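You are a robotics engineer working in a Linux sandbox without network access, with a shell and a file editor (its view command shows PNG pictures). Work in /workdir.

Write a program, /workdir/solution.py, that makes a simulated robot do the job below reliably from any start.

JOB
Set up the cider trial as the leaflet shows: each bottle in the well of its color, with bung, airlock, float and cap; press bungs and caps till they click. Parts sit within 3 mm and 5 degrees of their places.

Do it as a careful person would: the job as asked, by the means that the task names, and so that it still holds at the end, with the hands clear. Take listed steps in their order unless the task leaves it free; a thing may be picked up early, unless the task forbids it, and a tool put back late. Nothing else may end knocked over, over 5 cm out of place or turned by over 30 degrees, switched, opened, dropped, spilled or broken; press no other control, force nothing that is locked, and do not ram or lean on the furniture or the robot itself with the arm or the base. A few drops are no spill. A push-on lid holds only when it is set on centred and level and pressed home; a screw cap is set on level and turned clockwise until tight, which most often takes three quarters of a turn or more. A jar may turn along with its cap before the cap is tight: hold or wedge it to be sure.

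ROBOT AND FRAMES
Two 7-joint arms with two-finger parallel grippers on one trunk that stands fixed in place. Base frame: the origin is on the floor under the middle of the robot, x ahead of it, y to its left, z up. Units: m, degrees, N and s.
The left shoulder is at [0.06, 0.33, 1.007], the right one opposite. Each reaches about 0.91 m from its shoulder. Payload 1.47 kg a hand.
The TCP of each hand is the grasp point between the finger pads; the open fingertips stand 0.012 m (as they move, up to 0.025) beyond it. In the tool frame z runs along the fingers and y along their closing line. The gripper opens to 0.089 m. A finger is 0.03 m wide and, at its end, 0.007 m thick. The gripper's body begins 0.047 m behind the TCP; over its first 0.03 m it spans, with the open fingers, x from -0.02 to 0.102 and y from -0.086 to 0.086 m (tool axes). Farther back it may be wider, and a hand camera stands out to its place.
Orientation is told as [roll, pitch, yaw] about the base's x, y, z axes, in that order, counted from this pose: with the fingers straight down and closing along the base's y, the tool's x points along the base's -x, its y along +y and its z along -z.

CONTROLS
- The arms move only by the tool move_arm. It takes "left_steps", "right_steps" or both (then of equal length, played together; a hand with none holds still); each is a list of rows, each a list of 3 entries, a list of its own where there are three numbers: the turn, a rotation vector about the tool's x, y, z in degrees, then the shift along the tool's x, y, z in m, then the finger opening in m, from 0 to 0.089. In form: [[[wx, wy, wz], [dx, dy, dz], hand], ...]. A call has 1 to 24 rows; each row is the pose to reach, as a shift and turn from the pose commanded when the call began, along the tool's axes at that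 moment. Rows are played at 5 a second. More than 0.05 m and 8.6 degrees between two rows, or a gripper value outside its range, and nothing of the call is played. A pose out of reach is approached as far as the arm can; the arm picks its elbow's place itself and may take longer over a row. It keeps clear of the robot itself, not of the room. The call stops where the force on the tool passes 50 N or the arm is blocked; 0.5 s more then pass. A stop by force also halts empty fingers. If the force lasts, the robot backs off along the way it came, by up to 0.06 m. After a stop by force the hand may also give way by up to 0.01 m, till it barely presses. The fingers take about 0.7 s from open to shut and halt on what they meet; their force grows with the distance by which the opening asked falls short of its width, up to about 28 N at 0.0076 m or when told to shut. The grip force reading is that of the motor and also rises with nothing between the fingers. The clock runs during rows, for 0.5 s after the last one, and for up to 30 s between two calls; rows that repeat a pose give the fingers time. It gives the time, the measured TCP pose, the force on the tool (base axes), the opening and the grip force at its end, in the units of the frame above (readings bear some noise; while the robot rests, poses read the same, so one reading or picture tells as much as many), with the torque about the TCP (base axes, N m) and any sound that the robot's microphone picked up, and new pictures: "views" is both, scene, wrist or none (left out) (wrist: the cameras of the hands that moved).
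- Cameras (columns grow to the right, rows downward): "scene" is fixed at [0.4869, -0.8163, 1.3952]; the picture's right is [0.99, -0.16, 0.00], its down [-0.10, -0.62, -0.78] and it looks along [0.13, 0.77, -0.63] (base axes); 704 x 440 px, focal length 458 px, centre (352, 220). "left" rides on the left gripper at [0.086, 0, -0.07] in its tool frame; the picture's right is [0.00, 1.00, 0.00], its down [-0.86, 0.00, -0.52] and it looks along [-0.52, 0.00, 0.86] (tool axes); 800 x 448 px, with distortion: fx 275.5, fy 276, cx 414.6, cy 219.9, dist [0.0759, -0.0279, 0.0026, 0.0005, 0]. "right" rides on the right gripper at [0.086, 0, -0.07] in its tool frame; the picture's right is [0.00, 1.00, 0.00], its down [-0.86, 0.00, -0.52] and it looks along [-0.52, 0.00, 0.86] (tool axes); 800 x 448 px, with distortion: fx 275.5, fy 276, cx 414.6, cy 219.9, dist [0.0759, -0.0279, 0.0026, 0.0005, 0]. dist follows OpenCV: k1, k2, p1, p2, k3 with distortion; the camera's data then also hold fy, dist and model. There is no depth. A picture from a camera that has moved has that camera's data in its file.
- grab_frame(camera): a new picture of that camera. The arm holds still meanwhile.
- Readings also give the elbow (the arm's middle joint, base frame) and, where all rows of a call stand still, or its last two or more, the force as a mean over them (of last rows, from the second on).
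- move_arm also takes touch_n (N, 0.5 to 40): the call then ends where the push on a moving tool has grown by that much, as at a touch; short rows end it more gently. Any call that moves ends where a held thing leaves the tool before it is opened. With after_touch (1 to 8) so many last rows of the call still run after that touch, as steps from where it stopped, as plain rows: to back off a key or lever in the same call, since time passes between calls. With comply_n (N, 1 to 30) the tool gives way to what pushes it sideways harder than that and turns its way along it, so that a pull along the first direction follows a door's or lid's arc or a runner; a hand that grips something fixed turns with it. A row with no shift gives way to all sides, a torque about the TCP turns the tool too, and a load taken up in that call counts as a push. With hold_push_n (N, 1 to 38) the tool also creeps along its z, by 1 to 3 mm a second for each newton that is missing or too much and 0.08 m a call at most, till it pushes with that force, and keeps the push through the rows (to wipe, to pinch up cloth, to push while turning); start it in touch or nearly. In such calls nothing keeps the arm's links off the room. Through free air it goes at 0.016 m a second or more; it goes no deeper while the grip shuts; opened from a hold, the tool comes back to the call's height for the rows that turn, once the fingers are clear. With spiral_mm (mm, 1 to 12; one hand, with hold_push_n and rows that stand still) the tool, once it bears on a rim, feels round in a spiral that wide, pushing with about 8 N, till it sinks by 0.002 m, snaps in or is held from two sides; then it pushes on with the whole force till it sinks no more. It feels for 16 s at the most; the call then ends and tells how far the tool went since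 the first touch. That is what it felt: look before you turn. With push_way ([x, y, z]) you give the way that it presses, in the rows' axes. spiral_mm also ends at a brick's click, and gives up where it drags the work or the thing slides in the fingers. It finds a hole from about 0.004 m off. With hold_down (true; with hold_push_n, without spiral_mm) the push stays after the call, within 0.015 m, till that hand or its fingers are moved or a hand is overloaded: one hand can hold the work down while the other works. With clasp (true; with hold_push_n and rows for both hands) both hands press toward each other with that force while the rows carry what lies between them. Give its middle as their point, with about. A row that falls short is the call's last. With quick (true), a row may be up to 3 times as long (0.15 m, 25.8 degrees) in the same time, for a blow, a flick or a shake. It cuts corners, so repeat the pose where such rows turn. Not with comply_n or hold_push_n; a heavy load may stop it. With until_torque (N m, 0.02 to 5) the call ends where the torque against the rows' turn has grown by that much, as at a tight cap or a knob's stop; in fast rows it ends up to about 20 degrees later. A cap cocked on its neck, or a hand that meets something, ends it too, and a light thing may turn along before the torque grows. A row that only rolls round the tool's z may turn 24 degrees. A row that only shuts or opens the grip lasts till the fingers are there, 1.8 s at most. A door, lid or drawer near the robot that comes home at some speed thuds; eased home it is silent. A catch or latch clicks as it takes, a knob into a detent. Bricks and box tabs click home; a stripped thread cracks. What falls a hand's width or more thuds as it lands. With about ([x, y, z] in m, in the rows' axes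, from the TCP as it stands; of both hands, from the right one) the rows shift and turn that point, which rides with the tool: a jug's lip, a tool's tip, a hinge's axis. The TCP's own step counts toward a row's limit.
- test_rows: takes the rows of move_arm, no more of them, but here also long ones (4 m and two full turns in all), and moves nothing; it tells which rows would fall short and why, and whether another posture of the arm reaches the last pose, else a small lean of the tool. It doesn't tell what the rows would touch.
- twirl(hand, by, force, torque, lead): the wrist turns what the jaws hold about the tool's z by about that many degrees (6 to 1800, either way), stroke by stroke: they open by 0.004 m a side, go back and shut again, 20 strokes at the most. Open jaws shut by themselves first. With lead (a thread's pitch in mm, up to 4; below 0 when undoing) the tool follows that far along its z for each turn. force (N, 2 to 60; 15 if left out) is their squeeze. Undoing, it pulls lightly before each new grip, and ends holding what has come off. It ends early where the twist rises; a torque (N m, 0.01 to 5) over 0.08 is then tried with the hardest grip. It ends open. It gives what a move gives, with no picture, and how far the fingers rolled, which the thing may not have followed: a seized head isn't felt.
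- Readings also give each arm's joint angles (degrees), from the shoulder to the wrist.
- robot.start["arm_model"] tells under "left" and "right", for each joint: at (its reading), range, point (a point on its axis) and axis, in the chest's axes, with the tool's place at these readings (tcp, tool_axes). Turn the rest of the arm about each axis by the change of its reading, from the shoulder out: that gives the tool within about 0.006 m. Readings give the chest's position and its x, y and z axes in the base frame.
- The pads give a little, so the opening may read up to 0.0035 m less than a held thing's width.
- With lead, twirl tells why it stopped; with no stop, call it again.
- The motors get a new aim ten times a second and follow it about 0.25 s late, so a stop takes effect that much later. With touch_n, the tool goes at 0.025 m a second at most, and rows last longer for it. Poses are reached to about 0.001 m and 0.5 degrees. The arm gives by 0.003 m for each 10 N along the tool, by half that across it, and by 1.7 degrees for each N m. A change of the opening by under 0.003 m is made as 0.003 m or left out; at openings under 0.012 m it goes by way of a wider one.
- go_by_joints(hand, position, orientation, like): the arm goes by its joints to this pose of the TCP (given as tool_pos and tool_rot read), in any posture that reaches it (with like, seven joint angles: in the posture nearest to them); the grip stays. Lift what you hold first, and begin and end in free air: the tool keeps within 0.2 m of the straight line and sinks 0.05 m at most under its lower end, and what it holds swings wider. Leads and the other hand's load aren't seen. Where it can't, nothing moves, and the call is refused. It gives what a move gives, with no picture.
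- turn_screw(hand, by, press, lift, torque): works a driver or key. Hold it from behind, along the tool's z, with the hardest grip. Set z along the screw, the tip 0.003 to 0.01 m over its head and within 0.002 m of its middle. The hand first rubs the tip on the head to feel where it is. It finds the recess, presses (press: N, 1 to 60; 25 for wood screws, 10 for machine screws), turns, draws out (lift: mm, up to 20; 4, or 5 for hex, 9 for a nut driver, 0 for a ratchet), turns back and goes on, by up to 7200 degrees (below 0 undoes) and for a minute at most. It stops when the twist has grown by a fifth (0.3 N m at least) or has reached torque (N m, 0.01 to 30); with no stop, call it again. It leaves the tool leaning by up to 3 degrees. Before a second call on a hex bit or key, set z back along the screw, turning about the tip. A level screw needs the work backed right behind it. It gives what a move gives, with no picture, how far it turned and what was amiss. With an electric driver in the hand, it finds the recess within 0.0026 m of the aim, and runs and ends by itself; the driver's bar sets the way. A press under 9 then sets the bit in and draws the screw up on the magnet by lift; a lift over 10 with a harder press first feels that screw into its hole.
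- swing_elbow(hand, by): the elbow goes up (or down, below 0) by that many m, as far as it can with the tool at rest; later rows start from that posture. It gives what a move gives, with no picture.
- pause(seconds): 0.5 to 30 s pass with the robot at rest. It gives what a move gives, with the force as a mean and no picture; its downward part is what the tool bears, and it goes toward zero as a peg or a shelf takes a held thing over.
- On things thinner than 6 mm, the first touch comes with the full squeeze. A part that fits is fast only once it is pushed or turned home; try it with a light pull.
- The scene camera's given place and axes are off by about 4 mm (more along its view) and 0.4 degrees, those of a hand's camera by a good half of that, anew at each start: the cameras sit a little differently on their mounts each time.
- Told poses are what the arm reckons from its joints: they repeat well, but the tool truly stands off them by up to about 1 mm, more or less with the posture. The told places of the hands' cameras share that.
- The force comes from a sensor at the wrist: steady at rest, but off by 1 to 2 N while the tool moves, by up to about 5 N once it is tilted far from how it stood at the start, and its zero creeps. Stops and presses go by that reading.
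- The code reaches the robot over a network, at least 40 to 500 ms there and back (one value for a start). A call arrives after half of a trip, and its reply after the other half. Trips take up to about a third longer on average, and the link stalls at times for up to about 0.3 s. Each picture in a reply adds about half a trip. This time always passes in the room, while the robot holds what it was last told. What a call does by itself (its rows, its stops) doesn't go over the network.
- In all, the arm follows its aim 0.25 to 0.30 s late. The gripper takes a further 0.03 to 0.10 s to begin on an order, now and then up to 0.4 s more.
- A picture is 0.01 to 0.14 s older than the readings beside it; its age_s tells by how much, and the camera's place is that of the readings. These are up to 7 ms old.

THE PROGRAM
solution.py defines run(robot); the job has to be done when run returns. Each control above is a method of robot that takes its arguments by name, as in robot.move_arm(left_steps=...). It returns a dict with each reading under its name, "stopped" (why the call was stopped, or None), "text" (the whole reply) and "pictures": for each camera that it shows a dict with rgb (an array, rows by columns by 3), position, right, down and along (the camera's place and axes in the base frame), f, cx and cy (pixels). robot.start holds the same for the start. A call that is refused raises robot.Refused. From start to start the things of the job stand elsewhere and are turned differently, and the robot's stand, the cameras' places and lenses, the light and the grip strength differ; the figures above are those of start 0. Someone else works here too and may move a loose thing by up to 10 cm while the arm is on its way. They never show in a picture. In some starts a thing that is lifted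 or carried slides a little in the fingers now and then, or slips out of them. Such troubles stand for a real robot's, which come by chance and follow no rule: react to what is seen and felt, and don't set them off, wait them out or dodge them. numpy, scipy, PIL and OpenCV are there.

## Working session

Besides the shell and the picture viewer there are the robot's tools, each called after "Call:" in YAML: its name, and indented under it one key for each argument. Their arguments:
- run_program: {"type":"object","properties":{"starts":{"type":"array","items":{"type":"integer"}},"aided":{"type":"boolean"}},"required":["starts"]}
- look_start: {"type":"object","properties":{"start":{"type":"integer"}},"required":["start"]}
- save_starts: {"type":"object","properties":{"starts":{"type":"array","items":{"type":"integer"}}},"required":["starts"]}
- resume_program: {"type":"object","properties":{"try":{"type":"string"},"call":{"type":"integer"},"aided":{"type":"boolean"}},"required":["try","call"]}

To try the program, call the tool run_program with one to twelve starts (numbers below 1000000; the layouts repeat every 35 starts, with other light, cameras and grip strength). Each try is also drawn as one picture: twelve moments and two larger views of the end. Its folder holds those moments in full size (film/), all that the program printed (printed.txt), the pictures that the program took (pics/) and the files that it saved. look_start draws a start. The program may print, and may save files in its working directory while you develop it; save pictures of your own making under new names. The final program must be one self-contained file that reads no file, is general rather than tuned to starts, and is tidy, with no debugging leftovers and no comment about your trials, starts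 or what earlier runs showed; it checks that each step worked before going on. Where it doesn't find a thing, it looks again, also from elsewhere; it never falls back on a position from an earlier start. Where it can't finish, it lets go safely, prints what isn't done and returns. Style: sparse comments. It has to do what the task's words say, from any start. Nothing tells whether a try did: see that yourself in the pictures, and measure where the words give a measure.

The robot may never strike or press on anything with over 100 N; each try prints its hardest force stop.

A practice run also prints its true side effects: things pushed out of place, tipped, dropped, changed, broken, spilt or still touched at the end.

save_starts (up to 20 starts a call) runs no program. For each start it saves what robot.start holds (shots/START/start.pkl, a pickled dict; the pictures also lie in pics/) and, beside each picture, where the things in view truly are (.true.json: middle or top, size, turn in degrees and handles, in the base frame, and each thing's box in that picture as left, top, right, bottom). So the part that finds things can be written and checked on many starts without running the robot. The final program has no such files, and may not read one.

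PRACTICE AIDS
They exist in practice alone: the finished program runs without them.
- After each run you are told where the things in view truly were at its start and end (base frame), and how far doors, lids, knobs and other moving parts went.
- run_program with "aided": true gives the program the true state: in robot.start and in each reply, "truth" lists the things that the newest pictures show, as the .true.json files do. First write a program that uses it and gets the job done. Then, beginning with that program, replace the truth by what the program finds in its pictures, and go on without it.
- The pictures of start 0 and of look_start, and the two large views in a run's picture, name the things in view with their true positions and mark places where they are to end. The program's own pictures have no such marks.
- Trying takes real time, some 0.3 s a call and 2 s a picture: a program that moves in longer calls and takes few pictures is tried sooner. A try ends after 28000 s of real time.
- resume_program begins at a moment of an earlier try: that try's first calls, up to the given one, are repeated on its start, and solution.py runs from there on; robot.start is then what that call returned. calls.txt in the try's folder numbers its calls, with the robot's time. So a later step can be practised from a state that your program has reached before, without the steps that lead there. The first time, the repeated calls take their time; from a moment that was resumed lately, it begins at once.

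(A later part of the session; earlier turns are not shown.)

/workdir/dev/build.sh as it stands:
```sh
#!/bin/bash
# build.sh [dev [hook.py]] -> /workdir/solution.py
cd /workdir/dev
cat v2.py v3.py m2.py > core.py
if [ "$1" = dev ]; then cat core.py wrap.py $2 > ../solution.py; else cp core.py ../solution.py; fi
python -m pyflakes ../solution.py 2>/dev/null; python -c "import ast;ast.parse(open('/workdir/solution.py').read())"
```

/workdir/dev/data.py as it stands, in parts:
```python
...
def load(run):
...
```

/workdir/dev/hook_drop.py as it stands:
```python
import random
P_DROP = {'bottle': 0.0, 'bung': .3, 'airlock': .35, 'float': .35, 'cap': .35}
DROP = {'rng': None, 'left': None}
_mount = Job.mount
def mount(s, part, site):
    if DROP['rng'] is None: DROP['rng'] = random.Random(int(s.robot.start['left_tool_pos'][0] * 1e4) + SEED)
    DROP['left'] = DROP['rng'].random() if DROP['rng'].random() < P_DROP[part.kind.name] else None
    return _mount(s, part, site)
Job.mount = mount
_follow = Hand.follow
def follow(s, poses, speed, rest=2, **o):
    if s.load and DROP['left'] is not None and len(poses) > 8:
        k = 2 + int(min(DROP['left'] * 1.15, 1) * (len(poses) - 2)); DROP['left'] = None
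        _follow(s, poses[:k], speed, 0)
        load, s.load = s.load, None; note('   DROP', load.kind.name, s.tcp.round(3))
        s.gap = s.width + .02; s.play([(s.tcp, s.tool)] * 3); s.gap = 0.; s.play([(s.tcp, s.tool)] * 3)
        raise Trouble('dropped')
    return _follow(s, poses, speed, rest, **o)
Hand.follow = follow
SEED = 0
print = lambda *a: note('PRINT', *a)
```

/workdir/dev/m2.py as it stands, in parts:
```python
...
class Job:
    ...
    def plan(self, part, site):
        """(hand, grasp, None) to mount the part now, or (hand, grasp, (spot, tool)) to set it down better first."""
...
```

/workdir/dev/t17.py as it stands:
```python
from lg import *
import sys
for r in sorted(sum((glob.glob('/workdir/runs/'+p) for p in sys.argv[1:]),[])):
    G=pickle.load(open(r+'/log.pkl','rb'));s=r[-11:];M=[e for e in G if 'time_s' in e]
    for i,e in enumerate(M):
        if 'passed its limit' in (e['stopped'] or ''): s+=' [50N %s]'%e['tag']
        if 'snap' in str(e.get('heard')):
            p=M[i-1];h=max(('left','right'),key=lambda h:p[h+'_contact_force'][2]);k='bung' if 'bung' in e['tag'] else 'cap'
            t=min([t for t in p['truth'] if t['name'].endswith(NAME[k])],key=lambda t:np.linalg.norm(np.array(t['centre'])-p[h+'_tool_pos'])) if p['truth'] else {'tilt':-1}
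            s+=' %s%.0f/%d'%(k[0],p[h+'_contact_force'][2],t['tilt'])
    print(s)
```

Call:
run_program:
  starts: [2,4,6,7,9,11,13,15]
  aided: true

```text
start 2: the program ran to its end; ended at 786 s after 407 calls; force stops 0; side effects: none; picture: runs/023_start2/film.png
truly, at the start (base frame, m): soapstone block middle [0.747, -0.003, 0.757], turned -100.0 degrees; red label bottle middle [0.66, 0.348, 0.815], turned -91.0 degrees; airlock middle [0.592, -0.289, 0.789], turned -90.0 degrees; airlock float middle [0.593, -0.354, 0.769], turned -90.0 degrees; yellow label bottle middle [0.75, 0.346, 0.815], turned -91.0 degrees; airlock middle [0.682, -0.288, 0.789], turned -90.0 degrees; airlock float middle [0.683, -0.353, 0.769], turned -90.0 degrees; green label bottle middle [0.57, 0.349, 0.815], turned -91.0 degrees; airlock middle [0.772, -0.287, 0.789], turned -90.0 degrees; airlock float middle [0.773, -0.352, 0.769], turned -90.0 degrees; rubber bung middle [0.568, 0.254, 0.762], turned -91.0 degrees; dust cap middle [0.593, -0.42, 0.754], turned -90.0 degrees; rubber bung middle [0.658, 0.253, 0.762], turned -91.0 degrees; dust cap middle [0.683, -0.419, 0.754], turned -90.0 degrees; rubber bung middle [0.748, 0.251, 0.762], turned -91.0 degrees; dust cap middle [0.773, -0.418, 0.754], turned -90.0 degrees
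truly, at the end (base frame, m): soapstone block middle [0.747, -0.003, 0.757], turned -100.0 degrees; red label bottle middle [0.762, 0.081, 0.816], turned -112.0 degrees; airlock middle [0.762, 0.081, 0.912], turned -60.0 degrees; airlock float middle [0.761, 0.079, 0.92], turned -57.0 degrees; yellow label bottle middle [0.747, -0.003, 0.816], turned -118.0 degrees; airlock middle [0.747, -0.003, 0.912], turned -66.0 degrees; airlock float middle [0.747, -0.004, 0.92], turned -67.0 degrees; green label bottle middle [0.733, -0.087, 0.816], turned -125.0 degrees; airlock middle [0.732, -0.087, 0.911], turned -72.0 degrees; airlock float middle [0.732, -0.087, 0.92], turned -67.0 degrees; rubber bung middle [0.733, -0.087, 0.882], turned -112.0 degrees; dust cap middle [0.761, 0.081, 0.949], turned -49.0 degrees; rubber bung middle [0.747, -0.003, 0.882], turned -101.0 degrees; dust cap middle [0.746, -0.003, 0.949], turned -53.0 degrees; rubber bung middle [0.762, 0.081, 0.882], turned -103.0 degrees; dust cap middle [0.732, -0.087, 0.949], turned -60.0 degrees

start 4: the program ran to its end; ended at 1243 s after 690 calls; force stops 0; side effects: none; picture: runs/023_start4/film.png
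truly, at the start (base frame, m): soapstone block middle [0.76, -0.002, 0.757], turned -81.0 degrees; red label bottle middle [0.665, 0.328, 0.815], turned -93.0 degrees; airlock middle [0.595, -0.28, 0.789], turned -90.0 degrees; airlock float middle [0.595, -0.345, 0.769], turned -90.0 degrees; yellow label bottle middle [0.755, 0.324, 0.815], turned -93.0 degrees; airlock middle [0.685, -0.28, 0.789], turned -90.0 degrees; airlock float middle [0.685, -0.345, 0.769], turned -90.0 degrees; green label bottle middle [0.576, 0.333, 0.815], turned -93.0 degrees; airlock middle [0.775, -0.28, 0.789], turned -90.0 degrees; airlock float middle [0.775, -0.345, 0.769], turned -90.0 degrees; rubber bung middle [0.571, 0.238, 0.762], turned -93.0 degrees; dust cap middle [0.595, -0.411, 0.754], turned -90.0 degrees; rubber bung middle [0.661, 0.233, 0.762], turned -93.0 degrees; dust cap middle [0.685, -0.411, 0.754], turned -90.0 degrees; rubber bung middle [0.751, 0.229, 0.762], turned -93.0 degrees; dust cap middle [0.775, -0.411, 0.754], turned -90.0 degrees
truly, at the end (base frame, m): soapstone block middle [0.76, -0.002, 0.757], turned -81.0 degrees; red label bottle middle [0.747, 0.081, 0.816], turned -111.0 degrees; airlock middle [0.746, 0.082, 0.911], turned -57.0 degrees; airlock float middle [0.747, 0.081, 0.92], turned 9.0 degrees; yellow label bottle middle [0.759, -0.002, 0.816], turned -117.0 degrees; airlock middle [0.758, -0.002, 0.912], turned -69.0 degrees; airlock float middle [0.758, -0.002, 0.92], turned -66.0 degrees; green label bottle middle [0.772, -0.086, 0.816], turned -124.0 degrees; airlock middle [0.773, -0.086, 0.911], turned -74.0 degrees; airlock float middle [0.773, -0.085, 0.92], turned -68.0 degrees; rubber bung middle [0.772, -0.086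, 0.882], turned -177.0 degrees; dust cap middle [0.746, 0.082, 0.949], turned -33.0 degrees; rubber bung middle [0.759, -0.002, 0.882], turned -110.0 degrees; dust cap middle [0.6, -0.106, 0.746], turned 173.0 degrees; rubber bung middle [0.747, 0.081, 0.882], turned -97.0 degrees; dust cap middle [0.773, -0.086, 0.949], turned -64.0 degrees

start 6: the program ran to its end; ended at 1031 s after 534 calls; force stops 0; side effects: none; picture: runs/023_start6/film.png
truly, at the start (base frame, m): soapstone block middle [0.725, -0.065, 0.757], turned -90.0 degrees; red label bottle middle [0.7, 0.341, 0.815], turned -82.0 degrees; airlock middle [0.595, -0.28, 0.789], turned -90.0 degrees; airlock float middle [0.595, -0.345, 0.769], turned -90.0 degrees; yellow label bottle middle [0.789, 0.354, 0.815], turned -82.0 degrees; airlock middle [0.685, -0.28, 0.789], turned -90.0 degrees; airlock float middle [0.685, -0.345, 0.769], turned -90.0 degrees; green label bottle middle [0.611, 0.329, 0.815], turned -82.0 degrees; airlock middle [0.775, -0.28, 0.789], turned -90.0 degrees; airlock float middle [0.775, -0.345, 0.769], turned -90.0 degrees; rubber bung middle [0.625, 0.235, 0.762], turned -82.0 degrees; dust cap middle [0.595, -0.411, 0.754], turned -90.0 degrees; rubber bung middle [0.714, 0.247, 0.762], turned -82.0 degrees; dust cap middle [0.685, -0.411, 0.754], turned -90.0 degrees; rubber bung middle [0.803, 0.26, 0.762], turned -82.0 degrees; dust cap middle [0.775, -0.411, 0.754], turned -90.0 degrees
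truly, at the end (base frame, m): soapstone block middle [0.725, -0.065, 0.757], turned -90.0 degrees; red label bottle middle [0.724, 0.02, 0.816], turned -107.0 degrees; airlock middle [0.724, 0.019, 0.911], turned -67.0 degrees; airlock float middle [0.612, -0.117, 0.753], turned 51.0 degrees; yellow label bottle middle [0.725, -0.065, 0.816], turned -114.0 degrees; airlock middle [0.725, -0.066, 0.911], turned -74.0 degrees; airlock float middle [0.725, -0.067, 0.92], turned -71.0 degrees; green label bottle middle [0.725, -0.15, 0.816], turned -117.0 degrees; airlock middle [0.725, -0.15, 0.912], turned -79.0 degrees; airlock float middle [0.724, -0.149, 0.92], turned -74.0 degrees; rubber bung middle [0.725, -0.15, 0.882], turned -113.0 degrees; dust cap middle [0.725, -0.066, 0.949], turned -60.0 degrees; rubber bung middle [0.725, -0.065, 0.882], turned -105.0 degrees; dust cap middle [0.725, -0.15, 0.949], turned -68.0 degrees; rubber bung middle [0.724, 0.02, 0.882], turned -100.0 degrees; dust cap middle [0.775, -0.411, 0.754], turned -90.0 degrees

start 7: the program ran to its end; ended at 1025 s after 623 calls; force stops 0; side effects: none; picture: runs/023_start7/film.png
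truly, at the start (base frame, m): soapstone block middle [0.718, -0.064, 0.757], turned -118.0 degrees; red label bottle middle [0.663, 0.347, 0.815], turned -76.0 degrees; airlock middle [0.586, -0.315, 0.789], turned -90.0 degrees; airlock float middle [0.587, -0.38, 0.769], turned -90.0 degrees; yellow label bottle middle [0.75, 0.369, 0.815], turned -76.0 degrees; airlock middle [0.676, -0.315, 0.789], turned -90.0 degrees; airlock float middle [0.677, -0.38, 0.769], turned -90.0 degrees; green label bottle middle [0.576, 0.326, 0.815], turned -76.0 degrees; airlock middle [0.766, -0.314, 0.789], turned -90.0 degrees; airlock float middle [0.767, -0.379, 0.769], turned -90.0 degrees; rubber bung middle [0.599, 0.233, 0.762], turned -76.0 degrees; dust cap middle [0.587, -0.446, 0.754], turned -90.0 degrees; rubber bung middle [0.686, 0.255, 0.762], turned -76.0 degrees; dust cap middle [0.677, -0.446, 0.754], turned -90.0 degrees; rubber bung middle [0.773, 0.277, 0.762], turned -76.0 degrees; dust cap middle [0.767, -0.445, 0.754], turned -90.0 degrees
truly, at the end (base frame, m): soapstone block middle [0.718, -0.064, 0.757], turned -118.0 degrees; red label bottle middle [0.758, 0.011, 0.816], turned -97.0 degrees; airlock middle [0.758, 0.011, 0.911], turned -70.0 degrees; airlock float middle [0.758, 0.011, 0.92], turned -55.0 degrees; yellow label bottle middle [0.718, -0.064, 0.816], turned -109.0 degrees; airlock middle [0.715, -0.426, 0.764], turned -114.0 degrees; airlock float middle [0.691, -0.244, 0.753], turned 121.0 degrees; green label bottle middle [0.678, -0.139, 0.816], turned -114.0 degrees; airlock middle [0.678, -0.138, 0.912], turned -73.0 degrees; airlock float middle [0.846, -0.46, 0.753], turned 94.0 degrees; rubber bung middle [0.678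, -0.138, 0.882], turned -104.0 degrees; dust cap middle [0.758, 0.011, 0.949], turned -8.0 degrees; rubber bung middle [0.718, -0.064, 0.882], turned -101.0 degrees; dust cap middle [0.677, -0.446, 0.754], turned -90.0 degrees; rubber bung middle [0.758, 0.011, 0.882], turned -98.0 degrees; dust cap middle [0.77, -0.448, 0.754], turned -88.0 degrees

start 9: the program ran to its end; ended at 4006 s after 1706 calls; force stops 1, the hardest at 56 N; side effects: trial bung0 on the floor; picture: runs/023_start9/film.png
truly, at the start (base frame, m): soapstone block middle [0.718, -0.009, 0.757], turned -109.0 degrees; red label bottle middle [0.674, 0.344, 0.815], turned -85.0 degrees; airlock middle [0.591, -0.288, 0.789], turned -91.0 degrees; airlock float middle [0.591, -0.353, 0.769], turned -91.0 degrees; yellow label bottle middle [0.764, 0.352, 0.815], turned -85.0 degrees; airlock middle [0.681, -0.289, 0.789], turned -91.0 degrees; airlock float middle [0.681, -0.354, 0.769], turned -91.0 degrees; green label bottle middle [0.585, 0.337, 0.815], turned -85.0 degrees; airlock middle [0.771, -0.29, 0.789], turned -91.0 degrees; airlock float middle [0.771, -0.355, 0.769], turned -91.0 degrees; rubber bung middle [0.592, 0.242, 0.762], turned -85.0 degrees; dust cap middle [0.59, -0.419, 0.754], turned -91.0 degrees; rubber bung middle [0.682, 0.249, 0.762], turned -85.0 degrees; dust cap middle [0.68, -0.42, 0.754], turned -91.0 degrees; rubber bung middle [0.772, 0.257, 0.762], turned -85.0 degrees; dust cap middle [0.77, -0.421, 0.754], turned -91.0 degrees
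truly, at the end (base frame, m): soapstone block middle [0.718, -0.009, 0.757], turned -108.0 degrees; red label bottle middle [0.745, 0.072, 0.816], turned -106.0 degrees; airlock middle [0.588, 0.039, 0.79], turned -134.0 degrees; airlock float middle [0.641, -0.009, 0.758], turned -114.0 degrees; yellow label bottle middle [0.717, -0.009, 0.816], turned -114.0 degrees; airlock middle [0.748, 0.15, 0.756], turned -69.0 degrees; airlock float middle [0.715, -0.009, 0.92], turned 177.0 degrees; green label bottle middle [0.691, -0.089, 0.816], turned -117.0 degrees; airlock middle [0.717, -0.01, 0.912], turned -175.0 degrees; airlock float middle [0.541, -0.159, 0.769], turned -175.0 degrees; rubber bung middle [0.215, -0.361, 0.015], turned -2.0 degrees; dust cap middle [0.458, 0.02, 0.754], turned -179.0 degrees; rubber bung middle [0.717, -0.009, 0.882], turned -42.0 degrees; dust cap middle [0.466, -0.068, 0.754], turned -176.0 degrees; rubber bung middle [0.745, 0.072, 0.882], turned -95.0 degrees; dust cap middle [0.475, -0.164, 0.754], turned -176.0 degrees

start 11: the program ran to its end; ended at 894 s after 513 calls; force stops 0; side effects: none; picture: runs/023_start11/film.png
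truly, at the start (base frame, m): soapstone block middle [0.761, 0.002, 0.757], turned -91.0 degrees; red label bottle middle [0.66, 0.359, 0.815], turned -81.0 degrees; airlock middle [0.595, -0.28, 0.789], turned -90.0 degrees; airlock float middle [0.595, -0.345, 0.769], turned -90.0 degrees; yellow label bottle middle [0.749, 0.372, 0.815], turned -81.0 degrees; airlock middle [0.685, -0.28, 0.789], turned -90.0 degrees; airlock float middle [0.685, -0.345, 0.769], turned -90.0 degrees; green label bottle middle [0.571, 0.345, 0.815], turned -81.0 degrees; airlock middle [0.775, -0.28, 0.789], turned -90.0 degrees; airlock float middle [0.775, -0.345, 0.769], turned -90.0 degrees; rubber bung middle [0.586, 0.251, 0.762], turned -81.0 degrees; dust cap middle [0.595, -0.411, 0.754], turned -90.0 degrees; rubber bung middle [0.674, 0.265, 0.762], turned -81.0 degrees; dust cap middle [0.685, -0.411, 0.754], turned -90.0 degrees; rubber bung middle [0.763, 0.279, 0.762], turned -81.0 degrees; dust cap middle [0.775, -0.411, 0.754], turned -90.0 degrees
truly, at the end (base frame, m): soapstone block middle [0.761, 0.002, 0.757], turned -91.0 degrees; red label bottle middle [0.762, 0.088, 0.816], turned -102.0 degrees; airlock middle [0.762, 0.088, 0.911], turned -61.0 degrees; airlock float middle [0.762, 0.087, 0.92], turned -57.0 degrees; yellow label bottle middle [0.761, 0.002, 0.816], turned -109.0 degrees; airlock middle [0.761, 0.003, 0.911], turned -70.0 degrees; airlock float middle [0.761, 0.004, 0.92], turned -64.0 degrees; green label bottle middle [0.76, -0.082, 0.816], turned -114.0 degrees; airlock middle [0.76, -0.082, 0.912], turned -75.0 degrees; airlock float middle [0.76, -0.083, 0.92], turned -75.0 degrees; rubber bung middle [0.76, -0.082,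 0.882], turned -116.0 degrees; dust cap middle [0.762, 0.088, 0.949], turned -50.0 degrees; rubber bung middle [0.761, 0.002, 0.882], turned -100.0 degrees; dust cap middle [0.761, 0.003, 0.949], turned -53.0 degrees; rubber bung middle [0.762, 0.088, 0.882], turned -64.0 degrees; dust cap middle [0.76, -0.082, 0.949], turned -59.0 degrees

start 13: the program ran to its end; ended at 2355 s after 1097 calls; force stops 0; side effects: trial float1 on the floor; picture: runs/023_start13/film.png
truly, at the start (base frame, m): soapstone block middle [0.726, -0.053, 0.757], turned -82.0 degrees; red label bottle middle [0.684, 0.336, 0.815], turned -87.0 degrees; airlock middle [0.588, -0.298, 0.789], turned -92.0 degrees; airlock float middle [0.586, -0.363, 0.769], turned -92.0 degrees; yellow label bottle middle [0.774, 0.34, 0.815], turned -87.0 degrees; airlock middle [0.678, -0.301, 0.789], turned -92.0 degrees; airlock float middle [0.676, -0.366, 0.769], turned -92.0 degrees; green label bottle middle [0.594, 0.332, 0.815], turned -87.0 degrees; airlock middle [0.768, -0.304, 0.789], turned -92.0 degrees; airlock float middle [0.766, -0.369, 0.769], turned -92.0 degrees; rubber bung middle [0.598, 0.237, 0.762], turned -87.0 degrees; dust cap middle [0.584, -0.429, 0.754], turned -92.0 degrees; rubber bung middle [0.688, 0.241, 0.762], turned -87.0 degrees; dust cap middle [0.674, -0.432, 0.754], turned -92.0 degrees; rubber bung middle [0.778, 0.245, 0.762], turned -87.0 degrees; dust cap middle [0.764, -0.435, 0.754], turned -92.0 degrees
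truly, at the end (base frame, m): soapstone block middle [0.726, -0.053, 0.757], turned -82.0 degrees; red label bottle middle [0.715, 0.031, 0.816], turned -112.0 degrees; airlock middle [0.714, 0.031, 0.911], turned -65.0 degrees; airlock float middle [0.737, -0.138, 0.92], turned 148.0 degrees; yellow label bottle middle [0.727, -0.054, 0.816], turned -118.0 degrees; airlock middle [0.737, -0.138, 0.912], turned -179.0 degrees; green label bottle middle [0.737, -0.138, 0.816], turned -122.0 degrees; airlock middle [0.687, -0.145, 0.79], turned 175.0 degrees; airlock float middle [0.714, 0.032, 0.92], turned -154.0 degrees; rubber bung middle [0.737, -0.138, 0.882], turned -119.0 degrees; dust cap middle [0.714, 0.031, 0.949], turned -160.0 degrees; rubber bung middle [0.101, -0.159, 0.061], turned -55.0 degrees; dust cap middle [0.737, -0.138, 0.949], turned 178.0 degrees; rubber bung middle [0.715, 0.031, 0.882], turned -104.0 degrees; dust cap middle [0.524, -0.182, 0.754], turned -175.0 degrees; bottle board middle [0.686, 0.291, 0.744], turned -87.0 degrees

start 15: the program ran to its end; ended at 3948 s after 1780 calls; force stops 0; side effects: none; picture: runs/023_start15/film.png
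truly, at the start (base frame, m): soapstone block middle [0.746, -0.082, 0.757], turned -82.0 degrees; red label bottle middle [0.684, 0.33, 0.815], turned -87.0 degrees; airlock middle [0.59, -0.285, 0.789], turned -91.0 degrees; airlock float middle [0.589, -0.35, 0.769], turned -91.0 degrees; yellow label bottle middle [0.774, 0.335, 0.815], turned -87.0 degrees; airlock middle [0.68, -0.286, 0.789], turned -91.0 degrees; airlock float middle [0.679, -0.351, 0.769], turned -91.0 degrees; green label bottle middle [0.594, 0.325, 0.815], turned -87.0 degrees; airlock middle [0.77, -0.287, 0.789], turned -91.0 degrees; airlock float middle [0.769, -0.352, 0.769], turned -91.0 degrees; rubber bung middle [0.6, 0.23, 0.762], turned -87.0 degrees; dust cap middle [0.588, -0.416, 0.754], turned -91.0 degrees; rubber bung middle [0.69, 0.235, 0.762], turned -87.0 degrees; dust cap middle [0.678, -0.417, 0.754], turned -91.0 degrees; rubber bung middle [0.779, 0.24, 0.762], turned -87.0 degrees; dust cap middle [0.768, -0.418, 0.754], turned -91.0 degrees
truly, at the end (base frame, m): soapstone block middle [0.746, -0.082, 0.757], turned -82.0 degrees; red label bottle middle [0.735, 0.003, 0.816], turned -112.0 degrees; airlock middle [0.735, 0.003, 0.912], turned -68.0 degrees; airlock float middle [0.621, -0.15, 0.753], turned 29.0 degrees; yellow label bottle middle [0.746, -0.082, 0.816], turned -119.0 degrees; airlock middle [0.746, -0.082, 0.911], turned 70.0 degrees; airlock float middle [0.644, -0.122, 0.753], turned 58.0 degrees; green label bottle middle [0.757, -0.166, 0.816], turned -125.0 degrees; airlock middle [0.737, -0.233, 0.785], turned -147.0 degrees; airlock float middle [0.768, -0.352, 0.769], turned -91.0 degrees; rubber bung middle [0.757, -0.166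, 0.882], turned 119.0 degrees; dust cap middle [0.588, -0.416, 0.754], turned -91.0 degrees; rubber bung middle [0.746, -0.082, 0.882], turned -105.0 degrees; dust cap middle [0.678, -0.418, 0.754], turned -91.0 degrees; rubber bung middle [0.734, 0.003, 0.882], turned -104.0 degrees; dust cap middle [0.767, -0.418, 0.754], turned -91.0 degrees
```

```bash
cd /workdir/dev
python t17.py '023*'; cat > ev.sh <<'E'
#!/bin/bash
# ev.sh RUN : compact event list
for r in /workdir/runs/$1; do echo "== $(basename $r)"; grep "DROP\|PRINT\|=examine\|heard thud\|passed its\|=plan.*R(\|Error" $r/out.txt | sed 's/PRINT The //; s/  */ /g' | cut -c1-${3:-110} | head -${2:-22}; done
E
chmod +x ev.sh; ./ev.sh '023*' 16
```

```text
023_start11 b26/5 b22/2 b19/3 c24/1 c24/0 c13/0
023_start13 b18/2 b14/2 c18/0 c12/0
023_start15 b14/3 b29/2 b20/2
/023_start2 b16/2 b14/1 b23/3 c16/1 c18/1 c14/0
/023_start4 b2/5 b16/3 b16/3 c26/0 c18/0
/023_start6 b27/4 b25/1 b16/1 c16/0 c18/0
/023_start7 b15/3 b20/2 b15/1 c16/0
/023_start9 b14/3 b19/1 [50N put_down airlock]
== 023_start11
 130.6 bottle: it slipped out of the fingers.
 145.7 =examine (bottle[0.665 0.3392 0.8829] 0.617)
 208.2 DROP bung [0.644 0.083 0.806]
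 211.2 bung: dropped.
 237.3 =examine (bung[0.6437 0.0835 0.7684] 0.997)
 375.1 DROP bung [0.732 0.177 0.826]
 378.3 bung: dropped.
 394.6 =examine (bung[0.7329 0.1769 0.7684] 0.961)
 650.1 DROP float [ 0.733 -0.198 0.849]
 653.1 float: dropped.
 669.1 =examine (float[ 0.7348 -0.1982 0.7817] 0.730)
 825.6 DROP cap [ 0.749 -0.288 0.817]
 828.6 cap: dropped.
 844.5 =examine (cap[ 0.7491 -0.2915 0.786 ] 0.902)
== 023_start13
 263.1 DROP bung [0.68 0.015 0.94 ]
 264.6 heard thud
 266.4 bung: dropped.
 376.6 bung: it was not found.
 458.6 bung: it was not found.
 540.1 bung: it was not found.
 624.0 bung: it was not found.
 707.2 bung: it was not found.
 791.0 bung: it was not found.
 876.6 bung: it was not found.
 962.6 bung: it was not found.
1044.5 bung: it was not found.
1130.0 bung: it was not found.
1212.2 bung: it was not found.
1296.0 bung: it was not found.
1379.0 bung: it was not found.
== 023_start15
 211.4 DROP bung [0.62 0.147 0.805]
 214.6 bung: dropped.
 242.1 =examine (bung[0.5962 0.1672 0.7608][-0.43 0.81 0.4 ] 0.914)
 242.1 =plan (left G(298,30,w36) ([0.612 0.009 0.74 ] R(-65,30)))
 375.7 DROP bung [0.693 0.109 0.806]
 379.1 bung: dropped.
 396.7 =examine (bung[0.6938 0.1078 0.7677] 0.895)
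 568.6 DROP airlock [ 0.691 -0.1 0.995]
 570.1 heard thud
 571.9 airlock: dropped.
 594.2 =examine (airlock[ 0.5245 -0.073 0.7605][-0.98 0.18 0.06] 0.848)
 594.2 =plan (left G(349,30,w33) ([ 0.615 -0.051 0.74 ] R(-34,30)))
 700.2 DROP airlock [ 0.725 -0.221 0.921]
 703.4 airlock: dropped.
 725.3 =examine (airlock[ 0.74 -0.2675 0.7743][ 0.14 -0.98 0.15] 0.446)
 736.0 =examine (airlock[ 0.74 -0.2533 0.8147][0.02 0. 1. ] 0.341)
== 023_start2
 239.5 DROP bung [0.658 0.253 0.804]
 243.4 bung: dropped.
 261.3 =examine (bung[0.6608 0.2525 0.7763] 0.997)
== 023_start4
 182.8 DROP bung [ 0.69 -0.034 0.823]
 185.8 bung: dropped.
 202.0 =examine (bung[ 0.6717 -0.0072 0.7608][-0.68 0.61 0.41] 0.881)
 290.4 DROP bung [0.686 0.12 0.868]
 293.4 bung: dropped.
 311.0 =examine (bung[0.513 0.0313 0.7611][-0.88 0.28 0.39] 0.926)
 311.0 =plan (left G(342,30,w36) ([0.6 0.015 0.739] R(-30,30)))
 425.9 DROP bung [0.736 0.199 0.803]
 429.1 bung: dropped.
 444.5 =examine (bung[0.7376 0.1988 0.7757] 0.974)
 625.6 float: the arm did not get through.
 631.1 float: the arm did not get through.
 780.8 cap: the arm did not get through.
 786.3 cap: the arm did not get through.
 879.1 DROP cap [ 0.709 -0.025 1.002]
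 880.5 heard thud
== 023_start6
 492.7 DROP float [ 0.637 -0.163 0.871]
 496.0 float: dropped.
 513.8 =examine (float[ 0.6341 -0.2151 0.7522][ 0.29 -0.96 -0.03] 0.738)
 513.8 =plan (left G(-73,30,w26) ([ 0.612 -0.117 0.741] R(-39,30))) cpu 3s
 553.8 =plan (left G(-39,30,w26) ([ 0.612 -0.057 0.741] R(-35,30)))
 573.7 =plan (left G(-35,30,w26) ([ 0.612 -0.117 0.741] R(-39,30))) cpu 4s
 595.0 =plan (left G(-39,30,w26) ([ 0.612 -0.057 0.741] R(-35,30)))
 614.9 =plan (left G(-35,30,w26) ([ 0.612 -0.117 0.741] R(-39,30))) cpu 3s
 636.5 =plan (left G(-39,30,w26) ([ 0.612 -0.057 0.741] R(-35,30)))
 656.4 =plan (left G(-35,30,w26) ([ 0.612 -0.117 0.741] R(-39,30))) cpu 3s
 677.8 =plan (left G(-39,30,w26) ([ 0.612 -0.057 0.741] R(-35,30)))
 697.9 =plan (left G(-35,30,w26) ([ 0.612 -0.117 0.741] R(-39,30))) cpu 4s
 719.7 =plan (left G(-39,30,w26) ([ 0.612 -0.057 0.741] R(-35,30)))
 740.1 =plan (left G(-35,30,w26) ([ 0.612 -0.117 0.741] R(-39,30))) cpu 3s
 761.6 =plan (left G(-39,30,w26) ([ 0.612 -0.057 0.741] R(-35,30)))
 781.2 =plan (left G(-35,30,w26) ([ 0.612 -0.117 0.741] R(-39,30))) cpu 3s
== 023_start7
 132.8 bottle: it slipped out of the fingers.
 147.7 =examine (bottle[0.6681 0.3012 0.8825] 0.652)
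 385.5 DROP airlock [ 0.672 -0.307 0.864]
 388.3 airlock: dropped.
 404.9 =examine (airlock[ 0.7503 -0.4427 0.7642][ 0.91 -0.41 -0. ] 0.831)
 404.9 =plan (right G(-24,30,w33) ([0.606 0.066 0.738] R(36,30)))
 409.8 =plan (right G(-24,30,w33) ([0.606 0.066 0.738] R(36,30)))
 414.2 =plan (right G(-24,30,w33) ([0.606 0.066 0.738] R(36,30)))
 418.6 =plan (right G(-24,30,w33) ([0.606 0.066 0.738] R(36,30)))
 423.1 =plan (right G(-24,30,w33) ([0.606 0.066 0.738] R(36,30)))
 427.5 =plan (right G(-24,30,w33) ([0.606 0.066 0.738] R(36,30)))
 431.9 =plan (right G(-24,30,w33) ([0.606 0.066 0.738] R(36,30)))
 436.3 =plan (right G(-24,30,w33) ([0.606 0.066 0.738] R(36,30)))
 440.9 =plan (right G(-24,30,w33) ([0.606 0.066 0.738] R(36,30)))
 445.3 =plan (right G(-24,30,w33) ([0.606 0.066 0.738] R(36,30)))
 449.7 =plan (right G(-24,30,w33) ([0.606 0.066 0.738] R(36,30)))
== 023_start9
 195.1 DROP bung [ 0.642 -0.05 0.936]
 196.8 heard thud, thud
 198.7 heard thud, thud
 198.7 bung: dropped.
 324.3 bung: it was not found.
 391.0 bung: the arm did not get through.
 486.5 bung: it was not found.
 568.6 bung: the arm did not get through.
 662.5 bung: it was not found.
 758.8 bung: it was not found.
 855.0 bung: it was not found.
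 951.7 bung: it was not found.
1049.9 bung: it was not found.
1147.6 bung: it was not found.
1247.8 bung: it was not found.
1346.4 bung: it was not found.
```

```bash
cd /workdir/dev && cat > slips.py <<'E'
from lg import *
import sys
for r in sorted(sum((glob.glob('/workdir/runs/'+p) for p in sys.argv[1:]),[])):
    G=[e for e in pickle.load(open(r+'/log.pkl','rb')) if 'time_s' in e];n=0
    for h in('left','right'):
        t0=None
        for p,e in zip(G,G[1:]):
            g0,g1=p[h+'_finger_gap'],e[h+'_finger_gap'];f0,f1=p[h+'_grasp_force'],e[h+'_grasp_force']
            if f1>10 and g1>.015 and f0<10: t0=e;n+=1
            elif t0 and f1<10: t0=None
            elif t0 and (g1<g0-.004 or 'held' in (e['stopped'] or '')):
                d=np.array(e[h+'_tool_pos'])-t0[h+'_tool_pos']
                print(r[-11:],e['tag'],'t=%.0f dt %.1f (call %.1f) rise %.3f dist %.3f gap %.4f'%(e['time_s'],e['time_s']-t0['time_s'],e['time_s']-p['time_s'],d[2],np.hypot(*d[:2]),g1),(e['stopped'] or '')[:70]);t0=None
E
python slips.py '01[678]*' '02*'; grep -h "dropped\|slipped" ../runs/023*/out.txt | cut -c8- | sort | uniq -c
```

```text
016_start22 cap carry t=911 dt 6.0 (call 1.2) rise 0.231 dist 0.077 gap 0.0000 stopped in row 3 (right hand): the held thing left the tool; the comma
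/017_start1 bung carry t=161 dt 5.3 (call 1.8) rise 0.165 dist 0.171 gap 0.0000 stopped in row 7 (right hand): the held thing left the tool; the comma
/017_start2 cap lift t=602 dt 4.4 (call 2.3) rise 0.232 dist 0.000 gap 0.0000 stopped in row 8 (right hand): the held thing left the tool; the comma
/017_start7 cap lift t=606 dt 3.4 (call 1.7) rise 0.181 dist 0.001 gap 0.0000 stopped in row 6 (right hand): the held thing left the tool; the comma
018_start19 float lift t=491 dt 3.0 (call 1.2) rise 0.114 dist 0.001 gap 0.0000 stopped in row 4 (right hand): the held thing left the tool; the comma
/018_start9 bung lift t=324 dt 2.4 (call 2.4) rise 0.030 dist 0.000 gap 0.0000 stopped in row 5 (left hand): the held thing left the tool; the comman
      4 PRINT The airlock: dropped.
      2 PRINT The bottle: it slipped out of the fingers.
     12 PRINT The bung: dropped.
      3 PRINT The cap: dropped.
      7 PRINT The float: dropped.Traceback (most recent call last):
  File "/workdir/dev/slips.py", line 4, in <module>
    G=[e for e in pickle.load(open(r+'/log.pkl','rb')) if 'time_s' in e];n=0
                              ~~~~^^^^^^^^^^^^^^^^^^^
FileNotFoundError: [Errno 2] No such file or directory: '/workdir/runs/020_start0/log.pkl'
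```

```bash
cd /workdir/dev && python slips.py '02[1-3]*' | cut -c1-150; grep -B6 -A4 "slipped" ../runs/023_start{7,11}/out.txt | cut -d- -f2- | cut -c1-150; grep -c "slip\|lost" ../runs/018*/out.txt | tr '\n' ' '
```

```text
021_start22 insert float t=1685 dt 3.2 (call 3.2) rise 0.130 dist 0.101 gap 0.0000 stopped in row 12 (left hand): the held thing left the tool; the co
023_start11 insert bottle t=131 dt 2.0 (call 2.0) rise 0.044 dist 0.047 gap 0.0000 stopped in row 7 (left hand): the held thing left the tool; the com
/023_start7 insert bottle t=133 dt 2.2 (call 2.2) rise 0.039 dist 0.065 gap 0.0000 stopped in row 9 (left hand): the held thing left the tool; the com
 126.7    =measure (bottle[0.6632 0.3482 0.8834] 1.000)
 129.1    =measure (bottle[0.663  0.348  0.8831] 0.983)
 129.1    =measure (bottle[0.6631 0.3482 0.8832] 0.986)
 130.6   =pick True
 130.6  >insert #67  left bottle[0.6631 0.3482 0.8832] site[0.759 0.012]
 132.8    stopped stopped in row 9 (left hand): the held thing left the tool; the commanded pose is now the 
../runs/023_start7/out.txt: 132.8 PRINT The bottle: it slipped out of the fingers.
 132.8  >recover #68  bottle[0.6631 0.3482 0.8832]
 134.3  >search #69  bottle[0.6631 0.3482 0.8832]
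 139.2    =identify (bottle[0.6658 0.3558 0.8828] 0.000)
 139.2    =identify (bottle[0.501  0.0084 0.8737] 0.109)
-
 124.2    =measure (bottle[0.6599 0.3588 0.8821] 1.000)
 126.9    =measure (bottle[0.6597 0.3588 0.882 ] 0.982)
 126.9    =measure (bottle[0.6599 0.3588 0.8821] 0.986)
 128.6   =pick True
 128.6  >insert #64  left bottle[0.6599 0.3588 0.8821] site[0.763 0.087]
 130.6    stopped stopped in row 7 (left hand): the held thing left the tool; the commanded pose is now the 
../runs/023_start11/out.txt: 130.6 PRINT The bottle: it slipped out of the fingers.
 130.6  >recover #65  bottle[0.6599 0.3588 0.8821]
 132.2  >search #66  bottle[0.6599 0.3588 0.8821]
 137.0    =identify (bottle[0.6634 0.3547 0.8812] 0.267)
 137.0    =identify (bottle[0.6611 0.3297 0.8799][-0.   -0.01  1.  ] 0.388)
../runs/018_start10/out.txt:0 ../runs/018_start11/out.txt:0 ../runs/018_start12/out.txt:0 ../runs/018_start13/out.txt:0 ../runs/018_start14/out.txt:0 ../runs/018_start15/out.txt:0 ../runs/018_start16/out.txt:0 ../runs/018_start17/out.txt:0 ../runs/018_start18/out.txt:0 ../runs/018_start19/out.txt:0 ../runs/018_start8/out.txt:0 ../runs/018_start9/out.txt:0 
```

```bash
cd /workdir; ls dev runs | head -150; wc -l dev/v2.py dev/v3.py dev/m2.py
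```

```text
dev:
aid1.py
base0.py
base1.py
build.sh
cal.pkl
cal.py
cal2.py
cal3.py
cam.py
col.py
core.py
data.py
ed.py
ev.py
ev.sh
ev2.py
fin.py
hook_drop.py
kin.py
lg.py
m1.py
m2.py
m2_old.py
mont.py
proto.py
recal.py
rz.py
slips.py
sol_aided.py
t1.py
t10.py
t11.py
t12.py
t13.py
t14.py
t15.py
t16.py
t17.py
t2.py
t3.py
t4.py
t5.py
t6.py
t6b.py
t7.py
t8.py
t9.py
v1.py
v2.py
v3.py
wrap.py

runs:
002_start1
004_start0
005_start0
006_start0
007_start3
008_start3
009_start3
010_start27
011_start3
012_start3
013_start3
014_start3
015_start3
016_start22
017_start1
017_start2
017_start4
017_start5
017_start6
017_start7
018_start10
018_start11
018_start12
018_start13
018_start14
018_start15
018_start16
018_start17
018_start18
018_start19
018_start8
018_start9
019_start0
020_start0
021_start22
021_start3
022_start1
022_start22
022_start3
022_start5
023_start11
023_start13
023_start15
023_start2
023_start4
023_start6
023_start7
023_start9
  525 dev/v2.py
   61 dev/v3.py
  789 dev/m2.py
 1375 total
```

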